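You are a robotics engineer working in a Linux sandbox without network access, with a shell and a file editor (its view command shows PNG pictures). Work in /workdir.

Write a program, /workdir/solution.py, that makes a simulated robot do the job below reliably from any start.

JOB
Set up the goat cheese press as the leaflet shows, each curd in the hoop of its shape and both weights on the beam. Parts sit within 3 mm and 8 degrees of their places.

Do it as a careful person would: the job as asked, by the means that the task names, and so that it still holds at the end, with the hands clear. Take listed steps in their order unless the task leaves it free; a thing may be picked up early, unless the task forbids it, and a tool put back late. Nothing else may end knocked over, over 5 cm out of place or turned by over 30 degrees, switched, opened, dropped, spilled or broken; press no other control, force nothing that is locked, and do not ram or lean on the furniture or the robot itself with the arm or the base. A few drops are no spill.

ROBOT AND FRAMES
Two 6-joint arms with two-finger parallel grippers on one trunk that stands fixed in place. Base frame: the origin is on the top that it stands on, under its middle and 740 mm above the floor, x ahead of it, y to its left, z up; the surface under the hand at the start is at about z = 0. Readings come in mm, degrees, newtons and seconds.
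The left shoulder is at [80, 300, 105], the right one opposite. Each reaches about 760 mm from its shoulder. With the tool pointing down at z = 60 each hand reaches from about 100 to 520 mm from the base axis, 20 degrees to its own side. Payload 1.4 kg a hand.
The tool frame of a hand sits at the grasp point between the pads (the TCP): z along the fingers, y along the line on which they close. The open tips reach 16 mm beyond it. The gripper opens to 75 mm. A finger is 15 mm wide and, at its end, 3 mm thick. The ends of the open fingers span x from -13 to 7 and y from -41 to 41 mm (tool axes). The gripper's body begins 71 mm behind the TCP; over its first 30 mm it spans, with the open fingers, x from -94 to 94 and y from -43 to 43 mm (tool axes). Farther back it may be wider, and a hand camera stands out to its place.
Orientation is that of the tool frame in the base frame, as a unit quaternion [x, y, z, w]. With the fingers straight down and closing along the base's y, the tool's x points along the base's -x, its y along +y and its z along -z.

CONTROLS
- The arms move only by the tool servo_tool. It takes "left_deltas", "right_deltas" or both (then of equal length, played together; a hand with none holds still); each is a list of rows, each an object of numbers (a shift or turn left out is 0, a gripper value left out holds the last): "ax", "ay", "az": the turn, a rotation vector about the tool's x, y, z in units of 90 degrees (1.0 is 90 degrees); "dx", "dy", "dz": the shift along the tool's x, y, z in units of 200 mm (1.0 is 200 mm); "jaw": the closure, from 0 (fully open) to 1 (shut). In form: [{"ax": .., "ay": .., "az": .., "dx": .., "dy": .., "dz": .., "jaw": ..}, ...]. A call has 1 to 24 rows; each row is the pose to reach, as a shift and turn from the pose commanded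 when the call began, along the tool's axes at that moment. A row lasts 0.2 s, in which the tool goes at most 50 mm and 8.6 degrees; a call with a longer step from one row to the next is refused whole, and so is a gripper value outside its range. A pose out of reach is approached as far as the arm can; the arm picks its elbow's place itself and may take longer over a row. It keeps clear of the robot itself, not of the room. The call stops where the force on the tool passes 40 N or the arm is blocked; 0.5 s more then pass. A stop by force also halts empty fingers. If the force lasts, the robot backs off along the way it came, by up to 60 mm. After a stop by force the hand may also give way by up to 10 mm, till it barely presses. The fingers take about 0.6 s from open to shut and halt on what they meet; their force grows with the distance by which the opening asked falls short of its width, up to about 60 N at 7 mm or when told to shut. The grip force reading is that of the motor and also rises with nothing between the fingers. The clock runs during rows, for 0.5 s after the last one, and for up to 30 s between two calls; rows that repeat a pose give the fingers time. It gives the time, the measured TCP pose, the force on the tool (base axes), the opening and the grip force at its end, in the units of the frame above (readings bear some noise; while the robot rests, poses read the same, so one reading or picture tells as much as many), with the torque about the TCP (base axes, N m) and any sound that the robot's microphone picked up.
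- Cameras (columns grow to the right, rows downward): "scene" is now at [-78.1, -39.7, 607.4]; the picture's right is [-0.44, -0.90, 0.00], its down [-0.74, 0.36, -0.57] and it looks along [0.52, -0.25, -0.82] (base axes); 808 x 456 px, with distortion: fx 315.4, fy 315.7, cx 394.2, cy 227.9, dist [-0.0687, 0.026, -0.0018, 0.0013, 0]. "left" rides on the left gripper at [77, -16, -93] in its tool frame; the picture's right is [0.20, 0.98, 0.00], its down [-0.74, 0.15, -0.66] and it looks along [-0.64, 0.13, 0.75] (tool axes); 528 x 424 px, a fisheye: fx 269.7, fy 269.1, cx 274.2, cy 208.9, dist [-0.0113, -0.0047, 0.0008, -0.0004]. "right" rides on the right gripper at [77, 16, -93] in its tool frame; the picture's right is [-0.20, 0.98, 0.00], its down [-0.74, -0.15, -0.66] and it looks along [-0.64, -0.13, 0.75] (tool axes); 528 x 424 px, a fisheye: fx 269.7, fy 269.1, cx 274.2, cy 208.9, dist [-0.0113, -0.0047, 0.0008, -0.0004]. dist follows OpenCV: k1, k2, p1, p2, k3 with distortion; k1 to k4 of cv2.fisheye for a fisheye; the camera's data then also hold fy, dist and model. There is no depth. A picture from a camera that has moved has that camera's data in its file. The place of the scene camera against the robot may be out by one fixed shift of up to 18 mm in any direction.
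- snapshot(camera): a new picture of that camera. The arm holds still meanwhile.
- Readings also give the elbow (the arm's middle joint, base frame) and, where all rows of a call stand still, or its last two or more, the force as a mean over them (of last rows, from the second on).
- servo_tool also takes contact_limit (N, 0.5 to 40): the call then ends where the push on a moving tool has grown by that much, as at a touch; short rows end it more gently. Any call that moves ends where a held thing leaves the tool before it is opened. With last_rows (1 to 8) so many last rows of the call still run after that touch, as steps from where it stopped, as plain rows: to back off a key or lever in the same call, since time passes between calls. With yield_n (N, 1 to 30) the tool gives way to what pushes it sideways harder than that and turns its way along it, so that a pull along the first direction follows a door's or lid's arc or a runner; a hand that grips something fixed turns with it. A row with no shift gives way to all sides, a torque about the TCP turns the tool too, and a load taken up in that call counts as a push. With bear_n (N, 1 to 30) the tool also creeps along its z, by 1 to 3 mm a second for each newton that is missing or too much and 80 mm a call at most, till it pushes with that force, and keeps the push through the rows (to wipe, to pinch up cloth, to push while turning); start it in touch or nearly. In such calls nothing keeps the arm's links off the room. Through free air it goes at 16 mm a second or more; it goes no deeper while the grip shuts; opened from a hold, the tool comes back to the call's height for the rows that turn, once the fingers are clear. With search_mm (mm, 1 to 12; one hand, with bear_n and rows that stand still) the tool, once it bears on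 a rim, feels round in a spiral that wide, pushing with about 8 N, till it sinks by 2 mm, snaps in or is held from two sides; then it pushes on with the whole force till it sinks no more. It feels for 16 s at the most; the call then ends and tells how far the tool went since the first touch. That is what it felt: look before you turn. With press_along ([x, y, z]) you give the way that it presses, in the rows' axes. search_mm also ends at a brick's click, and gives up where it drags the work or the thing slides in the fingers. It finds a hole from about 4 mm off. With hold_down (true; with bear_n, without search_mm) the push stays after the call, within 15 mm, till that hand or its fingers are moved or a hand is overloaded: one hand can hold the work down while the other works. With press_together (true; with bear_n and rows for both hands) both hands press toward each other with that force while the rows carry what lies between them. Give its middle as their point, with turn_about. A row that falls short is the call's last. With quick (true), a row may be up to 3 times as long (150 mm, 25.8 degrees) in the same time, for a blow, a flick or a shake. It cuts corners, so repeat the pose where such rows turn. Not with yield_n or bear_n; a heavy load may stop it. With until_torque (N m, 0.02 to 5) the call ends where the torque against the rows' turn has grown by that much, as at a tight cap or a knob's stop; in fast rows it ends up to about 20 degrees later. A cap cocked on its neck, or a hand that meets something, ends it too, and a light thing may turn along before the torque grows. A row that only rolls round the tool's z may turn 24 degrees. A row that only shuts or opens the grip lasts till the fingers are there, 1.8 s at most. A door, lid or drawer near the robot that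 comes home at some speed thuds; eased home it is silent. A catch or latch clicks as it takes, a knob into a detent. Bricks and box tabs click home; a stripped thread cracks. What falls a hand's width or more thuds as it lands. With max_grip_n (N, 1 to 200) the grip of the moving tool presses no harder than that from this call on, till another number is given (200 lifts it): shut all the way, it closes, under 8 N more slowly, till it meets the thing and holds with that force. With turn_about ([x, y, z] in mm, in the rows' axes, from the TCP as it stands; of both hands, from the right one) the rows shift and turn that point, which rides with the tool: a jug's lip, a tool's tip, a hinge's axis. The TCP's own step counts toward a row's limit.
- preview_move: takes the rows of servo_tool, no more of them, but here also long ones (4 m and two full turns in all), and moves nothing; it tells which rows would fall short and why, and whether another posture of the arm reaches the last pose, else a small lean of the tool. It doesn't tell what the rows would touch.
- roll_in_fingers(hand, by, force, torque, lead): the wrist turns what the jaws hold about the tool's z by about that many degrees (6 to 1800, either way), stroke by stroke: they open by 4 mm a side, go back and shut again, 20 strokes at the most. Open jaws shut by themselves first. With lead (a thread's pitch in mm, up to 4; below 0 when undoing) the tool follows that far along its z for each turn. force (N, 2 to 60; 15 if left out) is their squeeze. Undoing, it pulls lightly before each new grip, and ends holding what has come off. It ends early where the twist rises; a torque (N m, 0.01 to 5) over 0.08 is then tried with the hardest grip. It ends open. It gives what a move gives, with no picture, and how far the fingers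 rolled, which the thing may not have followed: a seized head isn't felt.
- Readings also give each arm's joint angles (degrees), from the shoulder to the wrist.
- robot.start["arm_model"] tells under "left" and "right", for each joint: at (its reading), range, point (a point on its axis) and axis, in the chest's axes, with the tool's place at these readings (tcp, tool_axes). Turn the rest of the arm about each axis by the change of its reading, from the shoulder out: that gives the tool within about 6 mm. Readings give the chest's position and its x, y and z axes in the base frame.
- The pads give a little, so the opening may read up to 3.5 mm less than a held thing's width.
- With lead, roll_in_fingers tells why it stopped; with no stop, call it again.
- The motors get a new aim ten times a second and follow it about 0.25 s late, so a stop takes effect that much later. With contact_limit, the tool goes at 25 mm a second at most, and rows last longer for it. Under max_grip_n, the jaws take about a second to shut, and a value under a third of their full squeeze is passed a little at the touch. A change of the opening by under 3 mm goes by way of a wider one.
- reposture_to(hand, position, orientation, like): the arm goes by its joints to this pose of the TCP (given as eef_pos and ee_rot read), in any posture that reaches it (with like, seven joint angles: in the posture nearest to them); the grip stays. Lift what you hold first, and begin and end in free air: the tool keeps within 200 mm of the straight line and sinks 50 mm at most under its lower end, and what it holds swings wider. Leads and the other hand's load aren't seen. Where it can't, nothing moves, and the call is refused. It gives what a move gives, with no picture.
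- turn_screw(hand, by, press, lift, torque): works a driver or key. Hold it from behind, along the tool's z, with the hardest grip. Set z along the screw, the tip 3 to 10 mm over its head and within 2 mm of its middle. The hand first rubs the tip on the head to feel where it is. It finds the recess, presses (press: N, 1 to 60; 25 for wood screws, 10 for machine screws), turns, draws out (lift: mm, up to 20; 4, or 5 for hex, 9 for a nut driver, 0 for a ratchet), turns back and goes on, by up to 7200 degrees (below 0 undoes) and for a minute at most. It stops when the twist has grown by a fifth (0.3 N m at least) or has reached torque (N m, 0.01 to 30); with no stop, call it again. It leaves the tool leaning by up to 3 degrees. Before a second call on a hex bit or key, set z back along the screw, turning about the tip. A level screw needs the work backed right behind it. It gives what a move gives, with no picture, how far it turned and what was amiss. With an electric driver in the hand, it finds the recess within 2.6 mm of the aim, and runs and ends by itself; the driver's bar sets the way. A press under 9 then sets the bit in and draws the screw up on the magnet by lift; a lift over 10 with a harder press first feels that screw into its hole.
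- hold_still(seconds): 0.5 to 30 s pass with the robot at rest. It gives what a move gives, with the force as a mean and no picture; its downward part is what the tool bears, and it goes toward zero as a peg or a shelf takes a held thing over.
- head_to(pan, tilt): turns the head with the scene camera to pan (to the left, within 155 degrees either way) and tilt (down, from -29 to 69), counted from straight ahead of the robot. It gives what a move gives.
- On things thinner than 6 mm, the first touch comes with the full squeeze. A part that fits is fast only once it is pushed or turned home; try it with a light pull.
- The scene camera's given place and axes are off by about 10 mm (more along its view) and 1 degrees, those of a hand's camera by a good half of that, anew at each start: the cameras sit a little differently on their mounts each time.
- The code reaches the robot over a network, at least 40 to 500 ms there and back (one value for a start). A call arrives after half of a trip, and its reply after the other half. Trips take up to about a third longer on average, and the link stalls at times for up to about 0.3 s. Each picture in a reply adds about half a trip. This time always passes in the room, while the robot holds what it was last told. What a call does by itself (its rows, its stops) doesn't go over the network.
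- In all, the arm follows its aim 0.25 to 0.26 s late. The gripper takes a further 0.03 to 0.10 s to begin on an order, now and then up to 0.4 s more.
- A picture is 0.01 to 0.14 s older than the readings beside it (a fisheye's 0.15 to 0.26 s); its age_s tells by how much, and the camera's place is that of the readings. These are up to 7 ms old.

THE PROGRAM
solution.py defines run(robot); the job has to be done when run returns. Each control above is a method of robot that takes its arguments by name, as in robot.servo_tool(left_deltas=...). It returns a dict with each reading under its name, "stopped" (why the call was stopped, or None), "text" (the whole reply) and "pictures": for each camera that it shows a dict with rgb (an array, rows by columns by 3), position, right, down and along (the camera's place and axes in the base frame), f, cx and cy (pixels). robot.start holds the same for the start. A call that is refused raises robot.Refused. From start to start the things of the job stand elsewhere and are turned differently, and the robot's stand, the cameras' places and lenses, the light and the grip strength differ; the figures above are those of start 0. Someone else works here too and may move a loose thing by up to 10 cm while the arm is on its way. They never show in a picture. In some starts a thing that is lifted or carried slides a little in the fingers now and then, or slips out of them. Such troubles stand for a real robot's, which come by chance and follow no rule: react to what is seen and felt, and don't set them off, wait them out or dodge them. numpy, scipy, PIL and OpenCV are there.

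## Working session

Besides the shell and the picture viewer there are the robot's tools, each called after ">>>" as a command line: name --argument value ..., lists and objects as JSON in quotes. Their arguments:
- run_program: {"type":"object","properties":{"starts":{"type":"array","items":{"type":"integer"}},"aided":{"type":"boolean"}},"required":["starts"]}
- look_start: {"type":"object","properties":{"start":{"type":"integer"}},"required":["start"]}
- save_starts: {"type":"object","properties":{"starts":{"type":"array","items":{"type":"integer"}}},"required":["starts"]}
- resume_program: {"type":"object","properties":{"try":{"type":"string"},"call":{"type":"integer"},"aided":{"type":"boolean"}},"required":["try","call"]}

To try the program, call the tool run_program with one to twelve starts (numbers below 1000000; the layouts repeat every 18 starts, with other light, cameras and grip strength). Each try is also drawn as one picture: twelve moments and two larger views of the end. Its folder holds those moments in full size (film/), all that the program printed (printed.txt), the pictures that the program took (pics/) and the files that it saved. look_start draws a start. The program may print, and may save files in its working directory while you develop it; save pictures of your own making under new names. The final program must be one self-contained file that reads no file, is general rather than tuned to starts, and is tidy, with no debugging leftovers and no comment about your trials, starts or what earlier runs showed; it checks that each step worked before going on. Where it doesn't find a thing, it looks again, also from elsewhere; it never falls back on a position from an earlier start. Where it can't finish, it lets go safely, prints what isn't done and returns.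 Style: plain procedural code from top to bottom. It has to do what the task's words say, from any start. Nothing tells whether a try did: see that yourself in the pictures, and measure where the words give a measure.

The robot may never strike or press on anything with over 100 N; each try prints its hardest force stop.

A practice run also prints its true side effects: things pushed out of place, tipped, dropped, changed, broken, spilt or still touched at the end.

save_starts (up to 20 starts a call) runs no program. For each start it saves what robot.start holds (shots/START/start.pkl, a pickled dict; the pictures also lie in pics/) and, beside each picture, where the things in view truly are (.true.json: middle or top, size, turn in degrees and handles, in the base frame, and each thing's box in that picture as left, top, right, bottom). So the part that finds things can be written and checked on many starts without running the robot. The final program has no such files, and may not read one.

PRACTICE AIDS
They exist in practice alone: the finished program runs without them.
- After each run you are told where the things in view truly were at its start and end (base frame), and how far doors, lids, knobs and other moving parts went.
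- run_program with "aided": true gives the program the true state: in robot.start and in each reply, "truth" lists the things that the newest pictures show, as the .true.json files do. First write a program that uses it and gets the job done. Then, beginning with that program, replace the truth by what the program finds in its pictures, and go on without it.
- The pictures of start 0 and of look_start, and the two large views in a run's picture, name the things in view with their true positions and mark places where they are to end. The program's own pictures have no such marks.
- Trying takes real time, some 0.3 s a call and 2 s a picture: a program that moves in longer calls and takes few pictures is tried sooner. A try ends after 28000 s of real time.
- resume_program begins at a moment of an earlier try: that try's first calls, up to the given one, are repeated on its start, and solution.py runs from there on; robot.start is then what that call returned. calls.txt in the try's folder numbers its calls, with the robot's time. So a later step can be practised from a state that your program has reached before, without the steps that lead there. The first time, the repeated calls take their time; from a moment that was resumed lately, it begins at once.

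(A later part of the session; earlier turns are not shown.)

```bash
cd /workdir; wc -l dev/p*.py; cat dev/p1_geom.py
```

```text
  429 dev/p1_geom.py
  460 dev/p2_see.py
  257 dev/p3_plan.py
  528 dev/p4_job.py
 1674 total
"""Sets up the goat cheese press with the right arm.

The hand's readings are off by millimetres and degrees, so every picture of the hand camera is
matched against edge models of the parts. One Kalman filter holds the arm's calibration, the
poses of the parts and the pose of the part in the fingers. Lengths are in mm, angles in radians.
"""
import cv2
import numpy as np
from scipy.spatial import ConvexHull
from scipy.spatial.transform import Rotation

DEG = np.pi / 180
UP = np.array([0.0, 0.0, 1.0])
TOOL_DOWN = np.diag([-1.0, 1.0, -1.0])


# ---------------------------------------------------------------- poses

def turn(vector):
    return Rotation.from_rotvec(vector).as_matrix()


def turn_of(matrix):
    return Rotation.from_matrix(matrix).as_rotvec()


def pose(rotation, position):
    rotation, position = np.asarray(rotation, float), np.asarray(position, float)
    out = np.zeros(np.broadcast_shapes(rotation.shape[:-2], position.shape[:-1]) + (4, 4))
    out[..., :3, :3], out[..., :3, 3], out[..., 3, 3] = rotation, position, 1
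    return out


def upright(x, y, z, yaw=0.0):
    return pose(turn(UP * yaw), [x, y, z])


def inverse(T):
    back = np.swapaxes(T[..., :3, :3], -1, -2)
    return pose(back, -(back @ T[..., :3, 3:])[..., 0])


def carry(T, points):
    return points @ np.swapaxes(T[..., :3, :3], -1, -2) + T[..., None, :3, 3]


def nudge(step):
    """The pose of a six-vector (shift, turn)."""
    return pose(turn(step[..., 3:]), step[..., :3])


def step_of(T):
    return np.concatenate([T[..., :3, 3], turn_of(T[..., :3, :3])], -1)


def raised(T, height):
    return pose(T[:3, :3], T[:3, 3] + UP * height)


def yaw_of(T):
    return np.arctan2(T[1, 0] - T[0, 1], T[0, 0] + T[1, 1])


def tilt_of(T):
    return np.arccos(np.clip(T[2, 2], -1, 1))


def wrap(angle, period=2 * np.pi):
    return (angle + period / 2) % period - period / 2


def unit(vectors):
    return vectors / (np.linalg.norm(vectors, axis=-1, keepdims=True) + 1e-12)


def spread(shift, angle):
    """Six standard deviations from three in mm and three in degrees."""
    return np.concatenate([np.broadcast_to(shift, 3), np.broadcast_to(angle, 3) * DEG])


# ---------------------------------------------------------------- models of the parts

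# Outlines are (half length, half width, corner radius); a radius of None is an ellipse.
SHAPES = {'round': (28.5, 28.5, None), 'oval': (35.0, 22.5, None), 'square': (26.0, 26.0, 10.3)}
SYMMETRY = {'round': 0.0, 'oval': np.pi, 'square': np.pi / 2}
RING_PLACES = {'round': -78.0, 'oval': 1.0, 'square': 78.0}
SLAB_TOP, ROD_TOP, ROD_PLACE, PEG_PLACE = 22.0, 152.0, 140.0, 45.0
TRAY_FLOOR, BOARD_TOP = 4.0, 8.0

# Colours of top faces, as multiples of the table's colour.
WHITE, STEEL, CREAM = (2.3, 2.2, 2.1), (1.45, 1.4, 1.35), (2.3, 2.05, 1.6)
BLUE, WOOD, BROWN, BLACK = (0.75, 1.1, 1.75), (2.0, 1.45, 0.9), (1.2, 0.78, 0.58), (0.5, 0.48, 0.49)


def circle(radius):
    return (radius, radius, None)


def outline(shape, offset, counts):
    """Points and outward normals round a shape that has grown by offset."""
    a, b, r = shape
    if r is None:
        t = (np.arange(counts[0]) + 0.5) * 2 * np.pi / counts[0]
        a, b = a + offset, b + offset
        return np.c_[a * np.cos(t), b * np.sin(t)], unit(np.c_[b * np.cos(t), a * np.sin(t)])
    r = max(r + offset, 0) if r else 0
    half = np.array([a, b]) + offset
    points, normals = [], []
    for side, corner in enumerate([(1, 1), (-1, 1), (-1, -1), (1, -1)]):
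        out = np.array([np.cos(side * np.pi / 2), np.sin(side * np.pi / 2)])
        n = counts[1 - side % 2]
        along = ((np.arange(n) + 0.5) / n * 2 - 1) * (half[1 - side % 2] - r)
        points.append(out * half[side % 2] + np.outer(along, [-out[1], out[0]]))
        normals.append(np.tile(out, (n, 1)))
        if r:
            t = (side + (np.arange(counts[2]) + 0.5) / counts[2]) * np.pi / 2
            arc = np.c_[np.cos(t), np.sin(t)]
            points.append((half - r) * corner + r * arc)
            normals.append(arc)
    return np.vstack(points), np.vstack(normals)


def new_model(symmetry, mass, colour):
    return dict(rings=[], walls=[], solids=[], skin=[], symmetry=symmetry, mass=mass, colour=colour)


def add_edges(model, shape, counts, profile, centre=(0, 0), colour=None, skip=()):
    """Adds the edges of a profile of (offset, height) swept round a shape.

    The profile runs up the outside and then inward; its two ends only give directions."""
    colour = colour or model['colour']
    profile = np.array(profile, float)
    faces = unit(np.diff(profile, axis=0))[:, ::-1] * [1, -1]
    for i in range(1, len(profile) - 1):
        offset, z = profile[i]
        if faces[i, 0] > 0.99 and profile[i + 1, 1] - z > 5 and shape[2] != 0:
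            points, normals = outline(shape, profile[i + 1, 0], (72,) if shape[2] is None else (1, 1, 16))
            count = int(np.clip((profile[i + 1, 1] - z) // 5, 2, 14))
            heights = np.linspace(z, profile[i + 1, 1], count + 2)[1:-1]
            model['walls'].append((points + centre, normals, heights, colour))
        if i not in skip:
            points, normals = outline(shape, offset, counts)
            one = np.ones((len(points), 1))
            model['rings'].append(np.hstack([
                points + centre, z * one, normals[:, ::-1] * [-1, 1], 0 * one,
                normals * faces[i - 1, 0], faces[i - 1, 1] * one,
                normals * faces[i, 0], faces[i, 1] * one, one * colour]))


def add_solid(model, shape, offset, foot, top, centre=(0, 0), hole=None, colour=None):
    """Adds a prism, a little inside the true surface, that hides things and is in the hand's way."""
    def planes(grown):
        points, normals = outline(shape, grown, (24,) if shape[2] is None else (1, 1, 3))
        return np.c_[normals, 0 * normals[:, 0], -((points + centre) * normals).sum(1)]
    model['solids'].append(dict(
        planes=np.vstack([planes(offset - 0.5), [0, 0, -1, foot + 0.3], [0, 0, 1, 0.3 - top]]),
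        hole=None if hole is None else planes(hole + 0.5), colour=colour or model['colour']))
    counts = (16,) if shape[2] is None else (int(shape[0] // 5) + 1, int(shape[1] // 5) + 1, 1)
    points = outline(shape, offset, counts)[0] + centre
    model['skin'] += [np.c_[points, np.full(len(points), z)] for z in (foot, top)]


def finish(model, top_face, shade):
    """top_face is (shape, offset, height): the face by which the part is first found."""
    model['rings'], model['skin'] = np.vstack(model['rings']), np.vstack(model['skin'])
    model['height'] = model['skin'][:, 2].max()
    model['radius'] = np.hypot(*model['skin'][:, :2].T).max() + 2
    model['top_face'], model['shade'] = top_face, shade
    return model


def leaflet_model():
    """A sheet that leans back along its own y, with its foot on the x axis."""
    m, up_sheet = new_model(2 * np.pi, 0.1, WHITE), np.array([0, 150.0, 260.0])
    face = unit(np.cross([1, 0, 0], up_sheet))
    corners = np.array([(x, 0, 4.5) for x in (-210, 210, 210, -210)]) + np.outer([0, 0, 1, 1], up_sheet)
    planes = [np.r_[face, -face @ corners[0] + 0.5], np.r_[-face, face @ corners[0] - 60]]
    for a, b in zip(corners, np.roll(corners, -1, 0)):
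        out = unit(np.cross(b - a, face))
        points = np.linspace(a, b, 32)[1:-1]
        m['rings'].append(np.hstack([points, np.tile(np.r_[unit(b - a), -face, face, WHITE], (30, 1))]))
        m['skin'].append(points)
        planes.append(np.r_[out, -out @ a + 0.5])
    m['solids'].append(dict(planes=np.array(planes), hole=None, colour=WHITE))
    return finish(m, ((210, 20, 0), 0, 0), 'white')


def build_models():
    models = {'leaflet': leaflet_model()}

    m, slab = new_model(np.pi, 2.2, WHITE), (157.6, 59.6, 0)
    add_edges(m, slab, (76, 24), [(-9, 0.9), (-1.1, 0.9), (0, 21.5), (-9, 21.5)])
    add_solid(m, slab, -0.6, 0.9, 21.5)
    for at in [(ROD_PLACE, 0), (-ROD_PLACE, 0)]:
        add_edges(m, circle(5), (10,), [(3, 25), (0, 25), (0, 148), (-2.2, 151.6), (-5, 151.6)],
                  at, STEEL, skip=(1, 2))
        add_edges(m, circle(9), (12,), [(-3, 22.3), (0, 22.3), (0, 25), (-3, 25)], at, STEEL, skip=(2,))
        add_solid(m, circle(5), 0, 22, ROD_TOP - 1, at, colour=STEEL)
    for at in [(90, 54.4), (-90, 54.4), (90, -54.4), (-90, -54.4), (124.5, 25), (-124.5, -25)]:
        add_edges(m, circle(3), (8,), [(-1, 22), (0, 22), (0, 28), (-1, 28)], at, STEEL, skip=(1, 2))
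    models['base'] = finish(m, (slab, 0, 22), 'white')

    m, rim = new_model(2 * np.pi, 0.2, WHITE), (120.5, 50.0, 12.6)
    add_edges(m, rim, (32, 12, 3), [(-9, 0.9), (-0.1, 0.9), (0, 15.2), (-2.9, 15.2), (-2.9, 4.2), (-9, 4.2)])
    for name, shape in SHAPES.items():
        add_edges(m, shape, (32,) if shape[2] is None else (6, 6, 2),
                  [(4, 4), (4, 8.1), (2.6, 8.1), (1.2, 6.3), (0.7, 4.4), (-5, 4.4)], (RING_PLACES[name], 0), skip=(2,))
        add_solid(m, shape, 4, TRAY_FLOOR, 8, (RING_PLACES[name], 0), hole=1.3)
    add_solid(m, rim, 0, 0.9, 15, hole=-3)
    add_solid(m, rim, 0, 0.9, TRAY_FLOOR)
    models['tray'] = finish(m, (rim, 0, 15), 'white')

    m, bar = new_model(np.pi, 0.17, WOOD), (158.0, 24.0, 0)
    add_edges(m, bar, (50, 8), [(-9, 0.5), (-0.2, 0.5), (0, 16.1), (-9, 16.1)])
    add_solid(m, bar, 0, 0.5, 16)
    for side in (1, -1):
        add_edges(m, circle(5.9), (14,), [(3, 16), (0, 16), (0, 0)], (side * ROD_PLACE, 0))
        add_edges(m, circle(4.45), (10,), [(3, 16), (0, 16), (0, 37), (-2, 37)], (side * PEG_PLACE, 0), STEEL,
                  skip=(2,))
        add_solid(m, circle(4.45), 0, 16, 40, (side * PEG_PLACE, 0), colour=STEEL)
    models['beam'] = finish(m, (bar, 0, 16), 'wood')

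    m, plank = new_model(np.pi, 0.1, BROWN), (124.4, 42.0, 0)
    add_edges(m, plank, (30, 12), [(-9, 1.5), (0, 1.5), (0, BOARD_TOP), (-9, BOARD_TOP)])
    add_solid(m, plank, 0, 1.5, BOARD_TOP)
    models['board'] = finish(m, (plank, 0, BOARD_TOP), 'brown')

    m = new_model(0.0, 0.5, BLACK)
    add_edges(m, circle(27.5), (40,), [(-9, 0.9), (-0.2, 0.9), (0, 29.8), (-9, 29.8)])
    add_edges(m, circle(7), (14,), [(3, 30.5), (0, 30.5), (0, 0)])
    add_solid(m, circle(27.4), 0, 0.9, 29.8)
    models['first weight'] = models['second weight'] = finish(m, (circle(27.5), 0, 25), 'black')

    for name, shape in SHAPES.items():
        counts = (48,) if shape[2] is None else (8, 8, 4)
        m = new_model(SYMMETRY[name], 0.04, BLUE)
        add_edges(m, shape, counts,
                  [(-9, 0.8), (-0.2, 0.8), (0, 7.4), (-3.8, 7.4), (-3.8, 13.3), (-5.5, 15.3), (-15, 15.3)])
        add_solid(m, shape, 0, 0.8, 7.3)
        add_solid(m, shape, -3.8, 7, 13.6)
        models[name + ' plate'] = finish(m, (shape, 0, 9), 'blue')

        m = new_model(SYMMETRY[name], 0.03, WHITE)
        add_edges(m, shape, counts, [(-9, 0.3), (-0.2, 0.3), (0, 50.4), (-1.8, 50.4), (-1.8, 0), (0, 0)], skip=(4,))
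        add_solid(m, shape, 0, 0.3, 50.2, hole=-2)
        models[name + ' hoop'] = finish(m, (shape, -1.2, 50), 'rim')

        m = new_model(SYMMETRY[name], 0.06, CREAM)
        add_edges(m, shape, counts, [(-15, 3.4), (-4.4, 3.4), (-4.4, 27.2), (-7, 30.3), (-15, 30.3)])
        add_solid(m, shape, -4.4, 3.4, 27.2)
        add_solid(m, shape, -7, 0, 30)
        models[name + ' curd'] = finish(m, (shape, -4.3, 28), 'cream')
        # In the shade of its hoop only the top face of a curd shows.
        m['sunk'] = new_model(SYMMETRY[name], 0.06, CREAM)
        add_edges(m['sunk'], shape, counts, [(-7, 20), (-7, 30.3), (-15, 30.3)])
        add_solid(m['sunk'], shape, -7, 0, 30)
        finish(m['sunk'], (shape, -7, 30), 'cream')

        m = new_model(SYMMETRY[name], 0.03, WOOD)
        add_edges(m, shape, counts, [(-15, 0.8), (-4.2, 0.8), (-3.9, 12.1), (-15, 12.1)])
        add_edges(m, circle(10.9), (20,), [(5, 12.1), (0, 12.1), (0, 39.6), (-5, 39.6)])
        add_solid(m, shape, -4, 0.8, 12.1)
        add_solid(m, circle(10.9), 0, 12, 39.8)
        models[name + ' follower'] = finish(m, (shape, -3.9, 12), 'wood')
    return models


MODELS = build_models()
NAMES = list(MODELS)

PINCH = np.array([0.5, 0.0, 12.0])
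# The finger on the tool's +y side, with y counted from its pad: two convex pieces.
FINGER_PIECES = [
    np.array([(7, 0, 16.5), (7, 3, 16), (-5, 0, 16), (-5, 3, 15), (7, 7.5, -11), (7, 0, -11),
              (-30, 0, -11), (-30, 4, -11)], float),
    np.array([(7, 7.5, -11), (7, 0, -11), (-30, 0, -11), (-30, 4, -11), (7, 25.5, -52), (7, 26, -66),
              (7, 0, -66), (-62, 0, -48), (-62, 20, -60), (-62, 0, -66)], float)]
FINGER_PLANES = [ConvexHull(piece).equations for piece in FINGER_PIECES]
# Stretches of its outline that the hand camera sees, as (from, to, number of points).
FINGER_EDGES = [((6.9, 3.8, 10.4), (7.1, 6.8, -7.3), 8), ((7.1, 9.2, -15.5), (7.1, 22.2, -46.5), 14),
                ((6.9, 1.7, 16.4), (6.9, 1.7, 16.4), 1), ((4.0, 0.3, 16.4), (-2.5, -0.1, 15.4), 3),
                ((-6.5, -0.1, 13.1), (-32.6, 1.2, -15.4), 16)]


def gripper_model(opening):
    """The fingers and their rail as solids, a little too large, for hiding edges."""
    solids = []
    for side in (1, -1):
        for planes in FINGER_PLANES:
            planes = planes * [1, side, 1, 1]
            planes[:, 3] -= planes[:, 1] * side * opening / 2 + 1.2
            solids.append(dict(planes=planes, hole=None, colour=BLACK))
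    rail = [(1, 0, 0, -12), (-1, 0, 0, -94), (0, 1, 0, -70), (0, -1, 0, -70), (0, 0, 1, 60), (0, 0, -1, -200)]
    solids.append(dict(planes=np.array(rail, float), hole=None, colour=BLACK))
    return dict(solids=solids, radius=400, height=0)


def gripper_balls(opening):
    """Balls (x, y, z, radius) in the tool frame that stand for the hand when ways are planned."""
    finger = [(5, 1.5, 14.5, 1.8), (-3, 1.5, 14, 1.8), (5, 2, 7, 2.3), (-10, 2, 6, 2.3), (4, 3, -1, 3),
              (-17, 2, -2, 3), (3, 4, -10, 4), (-11, 3, -10, 4), (-25, 3, -11, 4), (1, 7, -21, 6),
              (-15, 5, -21, 6), (-33, 4, -22, 6), (0, 11, -32, 7), (-14, 9, -32, 7), (-28, 7, -32, 7),
              (-42, 6, -33, 7), (0, 15, -42, 7), (-14, 13, -43, 8), (-30, 10, -44, 9), (-49, 9, -44, 9),
              (0, 18.5, -52, 7), (0, 19, -62, 7), (-14, 17, -58, 9), (-30, 16, -60, 10), (-50, 15, -60, 11),
              (-5, 17, -74, 10), (-25, 17, -76, 10), (-50, 17, -76, 10), (-75, 17, -76, 11)]
    finger = np.array(finger, float) + [0, opening / 2, 0, 0]
    body = [(x, y, -86, 16) for x in (-80, -57, -33, -9) for y in (-32, -11, 11, 32)]
    sliders = [(x, y, -69, 10) for x in (-84, -66, -48, -20, -2) for y in (-32, -16, 0, 16, 32)]
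    motor = [(-44.5, 0, z, 33) for z in (-110, -135, -160)] + [(-95, 0, -166, 32)]
    camera = [(82, 17, -98, 19), (60, 13, -106, 11), (40, 10, -113, 10), (20, 7, -120, 10), (0, 4, -127, 10)]
    return np.vstack([finger, finger * [1, -1, 1, 1], body, sliders, motor, camera])


# ---------------------------------------------------------------- the arm

TIGHTEST_ELBOW = 155 * DEG
CAL_SIZE = 22
# Joint offsets, sag of joints 2 to 5 per N m, the shift and turn of the foot and those of the hand.
CAL_MEAN = np.r_[np.zeros(6), np.array([0.05, 0.45, 0.45, 1.0]) * DEG, np.zeros(12)]
CAL_SPREAD = np.r_[np.array([2, 1, 1, 3, 2.5, 3, 0.15, 0.15, 0.3, 1]) * DEG,
                   spread(15, 0.6), spread(0.7, 0.4)]


def read_arm(start):
    """The sizes and ranges of the right arm."""
    given = start['arm_model']['right']
    points = np.array(given['point']) + start['chest position']
    at, axes = np.radians(given['at']), np.array(given['tool_axes'])
    out = np.array([np.cos(at[0]), np.sin(at[0]), 0])
    fore = points[4] - points[3]
    tcp = np.array(given['tcp']) + start['chest position']
    tool = np.array([(tcp - points[6]) @ axes[0], 0, (tcp - points[5]) @ axes[2]])
    ranges = np.radians(given['range'])[[0, 1, 3, 4, 5, 6]]
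    ranges[2, 1] = min(ranges[2, 1], TIGHTEST_ELBOW)
    return dict(foot=points[0] * [1, 1, 0], shoulder=((points[1] - points[0]) @ out, points[1, 2]),
                upper=np.linalg.norm(points[3] - points[1]), fore=np.linalg.norm(fore),
                crook=np.arctan2(fore @ out, fore[2]) - at[1] - at[3], tool=tool,
                link=np.linalg.norm(tcp - tool @ axes - points[4]), ranges=ranges)


def forward(arm, q):
    """Tool poses of joint angles, with the places of shoulder, elbow, wrist joint and wrist."""
    q1, q2, q3, q4, q5, q6 = np.moveaxis(q, -1, 0)
    out = np.stack([np.cos(q1), np.sin(q1), 0 * q1], -1)
    across = np.cross(UP, out)

    def pointing(pitch):
        return out * np.sin(pitch)[..., None] + UP * np.cos(pitch)[..., None]
    shoulder = arm['foot'] + out * arm['shoulder'][0] + UP * arm['shoulder'][1]
    elbow = shoulder + arm['upper'] * pointing(q2)
    joint = elbow + arm['fore'] * pointing(q2 + q3 + arm['crook'])
    link = pointing(q2 + q3 + q4)
    wrist = joint + arm['link'] * link
    z = link * np.sin(q5)[..., None] + across * np.cos(q5)[..., None]
    x0 = np.cross(across, link)
    x = x0 * np.cos(q6)[..., None] + np.cross(z, x0) * np.sin(q6)[..., None]
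    axes = np.stack([x, np.cross(z, x), z], -1)
    return pose(axes, wrist + axes @ arm['tool']), np.stack([shoulder, elbow, joint, wrist], -2)


def joints_for(arm, T):
    """Joint angles of tool poses, and how far they keep from their ends (below 0: out of reach)."""
    x, z = T[..., :3, 0], T[..., :3, 2]
    wrist = T[..., :3, 3] - T[..., :3, :3] @ arm['tool'] - arm['foot']
    q1 = np.arctan2(wrist[..., 1], wrist[..., 0])
    out = np.stack([np.cos(q1), np.sin(q1), 0 * q1], -1)
    across = np.cross(UP, out)
    q5 = np.arccos(np.clip((z * across).sum(-1), -1, 1))
    pitch = np.arctan2((z * out).sum(-1), z[..., 2]) % (2 * np.pi)
    x0 = out * np.cos(pitch)[..., None] - UP * np.sin(pitch)[..., None]
    q6 = np.arctan2((x * np.cross(z, x0)).sum(-1), (x * x0).sum(-1))
    r = (wrist * out).sum(-1) - arm['link'] * np.sin(pitch) - arm['shoulder'][0]
    h = wrist[..., 2] - arm['link'] * np.cos(pitch) - arm['shoulder'][1]
    a, b = arm['upper'], arm['fore']
    bend = np.arccos(np.clip((r * r + h * h - a * a - b * b) / (2 * a * b), -1, 1))
    q2 = np.arctan2(r, h) - np.arctan2(b * np.sin(bend), a + b * np.cos(bend))
    q3 = bend - arm['crook']
    q = np.stack([q1, q2, q3, pitch - q2 - q3, q5, q6], -1)
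    room = np.minimum(q - arm['ranges'][:, 0], arm['ranges'][:, 1] - q).min(-1)
    return q, np.minimum(room, (bend - 12 * DEG) / 2)


def joint_errors(W, q, cal):
    """What the joints truly stand at, less their readings: fixed offsets and sag under weight."""
    T, places = forward(W['arm'], q)
    shoulder, elbow, joint, wrist = np.moveaxis(places, -2, 0)
    tcp = T[..., :3, 3]
    weights = [((shoulder + elbow) / 2, 1.2), ((elbow + joint) / 2, 1.0), (joint, 0.5),
               ((wrist + tcp) / 2, 0.9), (tcp, W['load'])]
    across = np.stack([-np.sin(q[..., 0]), np.cos(q[..., 0]), 0 * q[..., 0]], -1)
    swing = np.cross(across, unit(wrist - joint))
    errors = cal[..., :6] + 0 * q
    for i, (at, axis, first) in enumerate([(shoulder, across, 0), (elbow, across, 1), (joint, across, 3),
                                           (wrist, swing, 3)]):
        torque = sum((np.cross(c - at, -UP) * axis).sum(-1) * mass for c, mass in weights[first:]) * 9.81e-3
        errors[..., 1 + i] += cal[..., 6 + i] * torque
    return errors


def calibrated(W, reading, cal):
    """The true tool pose that belongs to a read one."""
    q = joints_for(W['arm'], reading)[0]
    return nudge(cal[..., 10:16]) @ forward(W['arm'], q + joint_errors(W, q, cal))[0] @ nudge(cal[..., 16:22])


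def calibration_slopes(W, reading, mount):
    """How a frame on the hand moves with each figure of the calibration."""
    steps = np.diag(CAL_SPREAD * 1e-3)
    here = calibrated(W, reading, W['cal']) @ mount
    return (step_of(inverse(here) @ calibrated(W, reading, W['cal'] + steps) @ mount) / steps.sum(1)[:, None]).T


def joints_to_read(W, T):
    """The joint readings at which the tool truly has the pose T, and their room."""
    cal = W['cal']
    true, room = joints_for(W['arm'], inverse(nudge(cal[10:16])) @ T @ inverse(nudge(cal[16:22]) @ nudge(W['play'])))
    q = true - joint_errors(W, true - cal[:6], cal)
    ranges = W['arm']['ranges']
    bend = np.minimum(q[..., 2], true[..., 2]) + W['arm']['crook']
    return q, np.minimum(np.minimum(q - ranges[:, 0], ranges[:, 1] - q).min(-1), (bend - 12 * DEG) / 2)


def tool_pose(W):
    return calibrated(W, W['reading'], W['cal']) @ nudge(W['play'])


def part_pose(W, name):
    """The pose of a part in the room; that of a held part is kept in the tool frame."""
    return tool_pose(W) @ W['poses'][name] if name == W['held'] else W['poses'][name]
```

```bash
cd /workdir; cat dev/p2_see.py
```

```text
from p1_geom import *


# ---------------------------------------------------------------- pictures and edges

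def view_of(picture):
    """A picture made ready for matching."""
    view = {key: picture[key] for key in ('f', 'fy', 'cx', 'cy', 'dist')}
    view['image'] = cv2.GaussianBlur(picture['rgb'].astype(np.float32), (0, 0), 0.6)
    view['soft'] = cv2.GaussianBlur(np.log(view['image'] + 8), (0, 0), 1.2)
    axes = np.array([picture['right'], picture['down'], picture['along']]).T
    view['given'] = pose(turn(turn_of(axes)), picture['position'])
    return view


def project(view, X):
    """The fisheye's pixels of points in the camera's frame."""
    d, r = view['dist'], np.hypot(X[..., 0], X[..., 1]) + 1e-9
    t = np.arctan2(r, X[..., 2])
    scale = t * np.polyval([d[3], d[2], d[1], d[0], 1], t * t) / r
    return np.stack([view['f'] * X[..., 0] * scale + view['cx'], view['fy'] * X[..., 1] * scale + view['cy']], -1)


def in_picture(view, X):
    uv, size = project(view, X), np.array(view['image'].shape[1::-1])
    return (unit(X)[..., 2] > 0.52) & ((uv > 3) & (uv < size - 4)).all(-1)


def sample(image, uv):
    return cv2.remap(image, uv.astype(np.float32), None, cv2.INTER_LINEAR, borderMode=cv2.BORDER_REPLICATE)


def camera_pose(W):
    return tool_pose(W) @ W['mount']


def shade(upward):
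    """How bright a face is, by how far it looks up."""
    return 0.62 + np.where(upward > 0, 0.38, 0.3) * upward


def through(planes, points, ways):
    """Where lines enter and leave a convex solid, and by which face they leave it."""
    slope = ways @ planes[:, :3].T
    at = -(points @ planes[:, :3].T + planes[:, 3]) / np.where(np.abs(slope) < 1e-9, 1e-9, slope)
    exits = np.where(slope > -1e-9, at, 1e6)
    return np.where(slope > -1e-9, -1e6, at).max(1), exits.min(1), exits.argmin(1)


def bodies(W, but=None):
    """Everything that can hide a thing, as (model, pose)."""
    found = [(MODELS[name], part_pose(W, name)) for name in W['poses'] if name not in W['missing'] and name != but]
    return found + [(gripper_model(W['opening']), tool_pose(W))]


def cast(things, points, eye, own=None):
    """Tells which points are hidden from the eye, and the colour of what lies behind each.

    Rims other than those of the points' own model count as a little thicker and higher."""
    ways, lengths = unit(eye - points), np.linalg.norm(eye - points, axis=1)
    nearest, colours = np.full(len(points), -1e4), np.ones((len(points), 3))
    for model, T in things:
        middle = T[:3, 3] + T[:3, 2] * model['height'] / 2
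        near = np.flatnonzero(np.linalg.norm(np.cross(middle - points, ways), axis=1)
                              < np.hypot(model['radius'], model['height'] / 2))
        local, way = carry(inverse(T), points[near]), ways[near] @ T[:3, :3]
        for solid in model['solids'] if len(near) else []:
            grown = np.array([0, 0, 0, 1.6 * (solid['hole'] is not None and model is not own)])
            enter, leave, face = through(solid['planes'] - grown, local, way)
            upward = solid['planes'][face, 2]
            if solid['hole'] is not None:
                hole_enter, hole_leave, _ = through(solid['hole'] + grown, local, way)
                inside = (hole_leave >= leave) & (hole_enter < leave)
                leave, upward = np.where(inside, hole_enter, leave), np.where(inside, -0.5, upward)
            hit = (np.minimum(leave, lengths[near]) > enter) & (leave > nearest[near])
            nearest[near[hit]] = leave[hit]
            colours[near[hit]] = np.outer(shade(upward[hit]), solid['colour'])
    return nearest > 0.3, colours


def model_edges(model, eye):
    """Edge points that face the eye: places, tangents and the colours on both sides (nan: background)."""
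    points, tangents, below, above, colour = np.split(model['rings'], 5, axis=1)
    facing = [(unit(eye - points) * normals).sum(1, keepdims=True) for normals in (below, above)]
    sides = [np.where(f > 0, shade(normals[:, 2:]) * colour, np.nan) for f, normals in zip(facing, (below, above))]
    rows = [np.hstack([points, tangents] + sides)[np.maximum(*facing)[:, 0] > 0.06]]
    for places, normals, heights, colour in model['walls']:
        f = ((eye[:2] - places) * normals).sum(1)
        g = np.roll(f, -1)
        for i in np.flatnonzero((f > 0) != (g > 0)):
            at = places[i] + (places[(i + 1) % len(f)] - places[i]) * f[i] / (f[i] - g[i])
            rest = np.r_[0, 0, 1 if f[i] > 0 else -1, [np.nan] * 3, shade(0) * np.array(colour)]
            rows.append([np.r_[at, z, rest] for z in heights])
    return np.split(np.vstack(rows), 4, axis=1)


def visible_edges(W, view, name, seen_as):
    """The edges of a part that show when it has the pose seen_as in the camera, and their share of all.

    Blue parts are told by their tint alone, which shadows leave as it is."""
    camera, model = camera_pose(W), MODELS[name]
    model = model.get('sunk', model) if name in W['seated'] else model
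    points, tangents, first, second = model_edges(model, inverse(seen_as)[:3, 3])
    T, eye = camera @ seen_as, camera[:3, 3]
    own = cast([(model, T)], carry(T, points), eye, model)[0]
    keep = ~own & in_picture(view, carry(seen_as, points))
    hidden, behind = cast(bodies(W, name) + [(model, T)], carry(T, points[keep]), eye, model)
    first, second = (np.where(np.isnan(side[keep]), behind, side[keep]) for side in (first, second))
    contrast, by_tint = (second - first) / (first + second) * 2, model['shade'] == 'blue'
    contrast -= contrast.mean(1, keepdims=True) * by_tint
    good = ~hidden & (np.linalg.norm(contrast, axis=1) > 0.2)
    return dict(points=points[keep][good], tangents=tangents[keep][good], contrast=contrast[good],
                lenience=0.5, by_tint=by_tint, share=(~hidden).sum() / max((~own).sum(), 1))


def edge_slopes(view, edges, seen_as):
    """Pixels and normals of edge points, and how they move along these with a nudge of their part."""
    X = carry(seen_as, edges['points'])
    uv = project(view, X)
    moves = (project(view, X[:, None] + 0.01 * seen_as[:3, :3].T) - uv[:, None]) / 0.01
    along = unit(np.einsum('nij,ni->nj', moves, edges['tangents']))
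    normals = along[:, ::-1] * [1, -1]
    slopes = np.einsum('nij,nj->ni', moves, normals)
    return uv, normals, np.hstack([slopes, np.cross(edges['points'], slopes)])


def response(rise, edges):
    """How well changes of colour answer to those expected. Shadow and gloss may reverse the brightness."""
    expected = unit(edges['contrast'])
    reversal = np.maximum(-rise.mean(-1) * expected.sum(-1), 0)
    return (rise * expected).sum(-1) + (1 + edges['lenience']) * reversal


def measure_edges(view, edges, uv, normals, reach):
    """How far along its normal each edge lies in the picture, and how strong it is there.

    Blur lets the bright side of an edge grow, which is taken off."""
    s = np.arange(-reach - 0.75, reach + 0.76, 0.25)
    lines, side = uv[:, None] + normals[:, None] * s[:, None], normals[:, None, ::-1] * [1, -1]
    profile = sum(sample(view['image'], lines + side * k) for k in (-1, 0, 1)) / 3
    usual = (profile[:, 6:] + profile[:, :-6]) / 2 if edges['by_tint'] else profile.mean(1, keepdims=True)
    rise = (profile[:, 6:] - profile[:, :-6]) / (usual + 8)
    answer, s = response(rise.swapaxes(0, 1), edges).T, s[4:-4]
    before, here, after = answer[:, :-2], answer[:, 1:-1], answer[:, 2:]
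    peaks = np.where((here >= after) & (here > before), here, 0)
    best = np.arange(len(uv)), (peaks * np.exp(-(s / reach) ** 2)).argmax(1)
    a, b, c = before[best], here[best], after[best]
    between = np.clip((a - c) / np.minimum(a - 2 * b + c, -1e-9), -1, 1) / 8
    return s[best[1]] + between + 0.27 * rise[:, 1:-1][best].mean(1), np.maximum(peaks[best], 0)


def coarse_step(view, edges, seen_as, prior):
    """Searches a grid over the directions in which the pose is too uncertain for edges to be followed."""
    few = {key: edges[key][::len(edges['points']) // 90 + 1] for key in ('points', 'tangents', 'contrast')}
    few['lenience'] = 0
    uv, normals, slopes = edge_slopes(view, few, seen_as)
    root = np.linalg.cholesky(prior)
    pixels, directions = np.linalg.eigh(root.T @ slopes.T @ slopes @ root / len(uv))
    pixels = np.sqrt(np.maximum(pixels, 0))
    if pixels.max() < 0.6:
        return np.zeros(6)
    spacing = 1.2
    while np.prod(2 * (3 * pixels // spacing) + 1) > 12000:
        spacing *= 1.1
    ticks = [np.arange(-(3 * p // spacing), 3 * p // spacing + 1) * spacing / max(p, 1e-6) for p in pixels]
    grid = np.stack(np.meshgrid(*ticks), -1).reshape(-1, 6)
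    grid = grid[(grid ** 2).sum(1) < 12]
    steps = grid @ (root @ directions).T
    uv = project(view, carry(seen_as @ nudge(steps), few['points']))
    wide = normals * max(1.3, 0.7 * spacing)
    rise = response(sample(view['soft'], uv + wide) - sample(view['soft'], uv - wide), few)
    return steps[(np.clip(rise, -0.1, 0.3).mean(1) - 0.002 * (grid ** 2).sum(1)).argmax()]


def follow_edges(view, edges, seen_as, prior, step, reaches):
    """Nudges a pose till its edges lie on those of the picture.

    Gives the nudge, the information in the edges and the share of them that fit."""
    for reach in reaches:
        uv, normals, slopes = edge_slopes(view, edges, seen_as @ nudge(step))
        offsets, strength = measure_edges(view, edges, uv, normals, reach)
        change = np.zeros(6)
        for _ in range(4):
            misfit = offsets - slopes @ change
            weights = np.clip(strength / 0.2, 0, 1) / (1 + (misfit * 3 / reach) ** 2) / 0.7 ** 2
            information = slopes.T @ (slopes * weights[:, None])
            change = np.linalg.solve(np.eye(6) + prior @ information, prior @ slopes.T @ (weights * offsets) - step)
        step = step_of(nudge(step) @ nudge(change))
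    expected = np.minimum(np.linalg.norm(edges['contrast'], axis=1), 1)
    fits = (np.abs(misfit) < 1.1) & (strength > 0.03 + 0.08 * expected)
    return step, information, (fits * expected).sum() / expected.sum()


# ---------------------------------------------------------------- the filter

CAL, PLAY = slice(0, CAL_SIZE), slice(CAL_SIZE, CAL_SIZE + 6)
SLOTS = {name: slice(PLAY.stop + 6 * i, PLAY.stop + 6 * i + 6) for i, name in enumerate(NAMES)}
STATE_SIZE = PLAY.stop + 6 * len(NAMES)
PLAY_SPREAD = spread(0.7, 0.2)
FREE, LEANING = spread([60, 60, 0.2], [0.1, 0.1, 30]), spread([60, 60, 4], [7, 7, 30])
GOOD_FIT, SURE_FIT = 0.68, 0.76


def adjoint(T):
    """Carries a nudge of the frame T into the frame in which T is given."""
    R = T[:3, :3]
    return np.block([[R, np.cross(T[:3, 3], R.T).T], [0 * R, R]])


def loosened(W, slot, deviations):
    """A copy of the state in which one pose has this uncertainty and no tie to the rest."""
    cov = W['cov'].copy()
    cov[slot, :] = cov[:, slot] = 0
    cov[slot, slot] = np.diag(deviations ** 2)
    return {**W, 'cov': cov}


def is_known(W, name):
    return name in W['poses'] and name not in W['missing']


def with_part(W, name, T, deviations):
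    return {**loosened(W, SLOTS[name], deviations), 'poses': {**W['poses'], name: T}, 'missing': W['missing'] - {name}}


def shaken(W, slot, deviations):
    """A copy of the state in which one pose may have changed by this much."""
    cov = W['cov'].copy()
    cov[slot, slot] += np.diag(deviations ** 2)
    return {**W, 'cov': cov}


def slid(W, shift, angle):
    """A copy of the state in which the held part may have slid and turned between the pads."""
    cov, slot = W['cov'].copy(), SLOTS[W['held']]
    about = adjoint(inverse(W['poses'][W['held']]) @ pose(np.eye(3), PINCH))
    fall = np.r_[tool_pose(W)[2, :3] * [shift, 0, shift], 0, 0, 0]
    rest = np.diag(spread([shift / 3, shift / 8, shift / 3], [angle / 2, angle, angle / 3]) ** 2)
    cov[slot, slot] += about @ (np.outer(fall, fall) + rest) @ about.T
    return {**W, 'cov': cov}


def advanced(W, change):
    return {**W, 'cal': W['cal'] + change[CAL], 'play': W['play'] + change[PLAY],
            'poses': {name: T @ nudge(change[SLOTS[name]]) for name, T in W['poses'].items()}}


def pose_in_camera(W, name):
    return inverse(camera_pose(W)) @ part_pose(W, name)


def view_slopes(W, name):
    """How the pose of a part in the camera is nudged by each figure of the state."""
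    camera = np.zeros((6, STATE_SIZE))
    if name != W['held']:
        camera[:, CAL] = calibration_slopes(W, W['reading'], W['mount'])
        camera[:, PLAY] = adjoint(inverse(W['mount']))
    slopes = -adjoint(inverse(pose_in_camera(W, name))) @ camera
    slopes[:, SLOTS[name]] = np.eye(6)
    return slopes


def sight_noise(model, seen_as, edges):
    """The error of a pose that blur and the model's own faults leave, however many edges show."""
    middle = edges['points'].mean(0)
    sight = middle - inverse(seen_as)[:3, 3]
    blur = 0.1 + np.linalg.norm(sight) / 1200
    reach = np.maximum(edges['points'].std(0)[:2] * 1.4, 10)
    noise = np.diag(np.r_[[blur] * 3, blur / reach[::-1], blur / reach.max()] ** 2)
    noise[:3, :3] += np.outer(sight, sight) * (0.6 * blur / reach.max()) ** 2
    about = adjoint(pose(np.eye(3), middle))
    return about @ noise @ about.T


def match_part(W, view, name, window=None):
    """Fits one part to a picture. Gives the new state and how well it fits, or None if too little shows.

    A window (along x, along y, round z) keeps the search near the part's place in the picture."""
    seen_as, model = pose_in_camera(W, name), MODELS[name]
    edges = visible_edges(W, view, name, seen_as)
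    if len(edges['points']) < 14:
        return None
    slopes, noise = view_slopes(W, name), sight_noise(model, seen_as, edges)
    prior = near = slopes @ W['cov'] @ slopes.T + noise
    if window is not None:
        sight = edges['points'].mean(0) - inverse(seen_as)[:3, 3]
        across = np.eye(6)[[0, 1, 5]]
        across[:2, 2] = -sight[:2] / sight[2]
        near = np.linalg.inv(np.linalg.inv(prior) + across.T @ np.diag(np.power(window, -2.0)) @ across)
    step = follow_edges(view, edges, seen_as, near, coarse_step(view, edges, seen_as, near), (3, 2.5))[0]
    edges = visible_edges(W, view, name, seen_as @ nudge(step))
    if len(edges['points']) < 14:
        return None
    step, information, support = follow_edges(view, edges, seen_as, prior, step, (2.5, 2, 2))
    pull, ties = np.linalg.solve(prior, step), W['cov'] @ slopes.T
    goal, new = seen_as @ nudge(step - noise @ pull), advanced(W, ties @ pull)
    for _ in range(2 if np.abs(step[:3]).max() > 2 else 0):
        new = advanced(new, ties @ np.linalg.solve(prior, step_of(inverse(pose_in_camera(new, name)) @ goal)))
    cov = W['cov'] - ties @ np.linalg.solve(np.eye(6) + information @ prior, information) @ ties.T
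    new['cov'] = (cov + cov.T) / 2
    return dict(state=new, support=support, surprise=step @ pull, share=edges['share'], count=len(edges['points']),
                seen_as=seen_as @ nudge(step))


def convincing(match):
    return match is not None and match['support'] > GOOD_FIT and match['surprise'] < 22


def fit_mount(W, view):
    """Finds how the camera sits on the hand from the outline of the open fingers."""
    rows = []
    for side in (1, -1):
        for i, (a, b, count) in enumerate(FINGER_EDGES):
            points = (np.linspace(a, b, count) + [0, W['opening'] / 2, 0]) * [1, side, 1]
            way = unit(np.subtract(b, a)) * [1, side, 1] if count > 1 else np.array([0, -side, 0])
            rows.append(np.c_[points, np.tile(way * side * (1 if i < 2 else -1), (count, 1))])
    points, tangents = np.split(np.vstack(rows), 2, axis=1)
    edges = dict(points=points, tangents=tangents, contrast=np.ones_like(points), lenience=-1, by_tint=False)
    seen_as, across = inverse(W['given mount']), adjoint(W['given mount'])
    prior = across @ np.diag(spread(5, 0.6) ** 2) @ across.T
    step = coarse_step(view, edges, seen_as, prior)
    step, _, support = follow_edges(view, edges, seen_as, prior, step, (6, 4, 3, 2, 2))
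    return inverse(seen_as @ nudge(step)), support


# ---------------------------------------------------------------- finding parts

AREA, CELL = np.array([[-20.0, -880.0], [800.0, 300.0]]), 2.5
CELLS = np.stack(np.meshgrid(*[np.arange(a, b, CELL) for a, b in AREA.T]), -1)


def ground_height(W, places, but=()):
    """The height of the highest known thing over each place of the table."""
    heights = np.zeros(len(places))
    for name in set(W['poses']) - W['missing'] - {W['held'], *but}:
        T = W['poses'][name]
        local = carry(inverse(T), np.c_[places, 0 * heights])
        for solid in MODELS[name]['solids']:
            if name != 'tray' or solid['hole'] is None:
                enter, leave, _ = through(solid['planes'], local, np.tile(T[2, :3], (len(places), 1)))
                heights = np.where(leave > enter, np.maximum(heights, leave), heights)
    return heights


def table_colour(W, view):
    places = CELLS[::10, ::10].reshape(-1, 2)
    points = np.c_[places, 0 * places[:, 0]][(np.abs(places - [320, -280]) < [240, 440]).all(1)]
    camera = camera_pose(W)
    points = points[in_picture(view, carry(inverse(camera), points))]
    points = points[~cast(bodies(W), points, camera[:3, 3])[0]]
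    if len(points) < 20:
        return None
    return np.median(sample(view['image'], project(view, carry(inverse(camera), points))[None])[0], axis=0)


def likeness_map(W, view, colour, height):
    """How much each cell of a level plane at this height looks like a top face of this colour."""
    X = carry(inverse(camera_pose(W)), np.dstack([CELLS, np.full(CELLS.shape[:2], height)]))
    off = np.log((sample(view['image'], project(view, X)) + 2) / (view['table'] * colour + 2))
    bright = off.mean(2)
    tint = ((off - bright[..., None]) ** 2).sum(2)
    return (np.exp(-tint / 0.05 - (bright / 0.42) ** 2) * in_picture(view, X)).astype(np.float32)


def template(model, yaw):
    """A kernel that answers to the part's top face: positive on it, negative round it."""
    shape, offset, _ = model['top_face']
    half = int((np.hypot(*shape[:2]) + 10) / CELL)

    def filled(grown):
        points = outline(shape, offset + grown, (32,) if shape[2] is None else (9, 9, 4))[0]
        if shape[2] == 0:
            points = np.array([(1, 1), (-1, 1), (-1, -1), (1, -1)]) * (np.array(shape[:2]) + grown)
        fine = (points @ turn(UP * yaw)[:2, :2].T / CELL + half + 0.5) * 3 - 0.5
        image = cv2.fillConvexPoly(np.zeros((6 * half + 3,) * 2, np.float32), np.int32(fine * 16), 1, shift=4)
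        return cv2.resize(image, (2 * half + 1,) * 2, interpolation=cv2.INTER_AREA)
    if model['shade'] == 'rim':
        on, off = filled(1.5) - filled(-1.5), filled(7) - filled(3) + filled(-3) - filled(-7)
    else:
        on, off = filled(0) - filled(-14), filled(8) - filled(1)
    return on / on.sum() - off / off.sum()


def candidates(W, view, name, floor):
    """Poses, best first, at which a part may stand on a floor of this height."""
    model = MODELS[name]
    likeness = likeness_map(W, view, model['colour'], floor + model['top_face'][2])
    period = min(model['symmetry'], np.pi)
    yaws = np.linspace(0, period, max(1, int(period * model['radius'] / 9)), endpoint=False) - period
    best, best_yaw = np.zeros_like(likeness), np.zeros_like(likeness)
    for yaw in yaws:
        score = cv2.filter2D(likeness, -1, template(model, yaw), borderType=cv2.BORDER_CONSTANT)
        best_yaw[score > best] = yaw
        best = np.maximum(best, score)
    peaks = (best > 0.13) & (best == cv2.dilate(best, np.ones((13, 13))))
    places, scores, yaws = CELLS[peaks], best[peaks], best_yaw[peaks]
    free = np.abs(ground_height(W, places, [name]) - floor) < 3
    camera = camera_pose(W)
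    tops = np.c_[places, np.full(len(places), floor + model['top_face'][2])]
    free &= ~cast(bodies(W), tops, camera[:3, 3])[0] | (model['radius'] > 100)
    poses = [upright(*places[i], floor, yaws[i]) for i in np.argsort(-scores) if free[i]][:3]
    if name == 'tray':
        return poses + [T @ upright(0, 0, 0, np.pi) for T in poses]
    return [T @ upright(0, -20, 0) for T in poses] if name == 'leaflet' else poses


def standing_where_seen(W, name, seen_as, floor):
    """The upright pose on a floor that lies on the same line of sight as seen_as."""
    camera, half = camera_pose(W), MODELS[name]['top_face'][2]
    T = camera @ seen_as
    sight = T[:3, 3] + T[:3, 2] * half - camera[:3, 3]
    return upright(*(camera[:3, 3] + sight * (floor + half - camera[2, 3]) / sight[2])[:2], floor, yaw_of(T))


def floors_for(W, name):
    """The heights on which a part may stand: at first that of its store, later all round its last place."""
    if name not in W['poses']:
        return [0] if not name.endswith('curd') else [BOARD_TOP, 0] if is_known(W, 'board') else []
    places = CELLS[::3, ::3].reshape(-1, 2)
    places = places[np.linalg.norm(places - W['poses'][name][:2, 3], axis=1) < 110]
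    heights, counts = np.unique(ground_height(W, places, [name]).round(), return_counts=True)
    return [0] if name == 'base' else sorted({0, *heights[counts > 12]})


def find_parts(W, view, names):
    """Looks all over the picture for parts whose places aren't known. The best matches are taken first."""
    view['table'] = table_colour(W, view)
    found = []
    for name in names if view['table'] is not None else []:
        radius = MODELS[name]['radius']
        window = (max(3, radius / 12), 3, np.clip(300 / radius, 1.5, 8) * DEG)
        for floor in floors_for(W, name):
            for T in candidates(W, view, name, floor):
                for doubt in (FREE, LEANING) if name in W['dropped'] else (FREE,):
                    match = match_part(with_part(W, name, T, doubt), view, name, window)
                    if convincing(match) and match['support'] > SURE_FIT and match['share'] > 0.55:
                        found.append((match['support'] - 0.04 * (doubt is LEANING), name, match['seen_as'], floor, doubt))
    for _, name, seen_as, floor, doubt in sorted(found, key=lambda entry: -entry[0]):
        T = standing_where_seen(W, name, seen_as, floor) if doubt is FREE else camera_pose(W) @ seen_as
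        if not is_known(W, name) and ground_height(W, T[None, :2, 3])[0] < floor + 3:
            match = match_part(with_part(W, name, T, doubt), view, name, (1, 1, DEG))
            W = match['state'] if convincing(match) else W
    return W


def follow_parts(W, view):
    """Updates the state from all known parts in a picture. Gives it with each part's match."""
    counts = {name: len(visible_edges(W, view, name, pose_in_camera(W, name))['points'])
              for name in W['poses'] if is_known(W, name)}
    waiting, matches = sorted((name for name in counts if counts[name] > 20), key=counts.get, reverse=True), {}
    for _ in range(2):
        before = len(waiting)
        for name in list(waiting):
            matches[name] = match_part(W, view, name)
            if convincing(matches[name]):
                W = matches[name]['state']
                waiting.remove(name)
        if len(waiting) == before:
            break
    return W, matches
```

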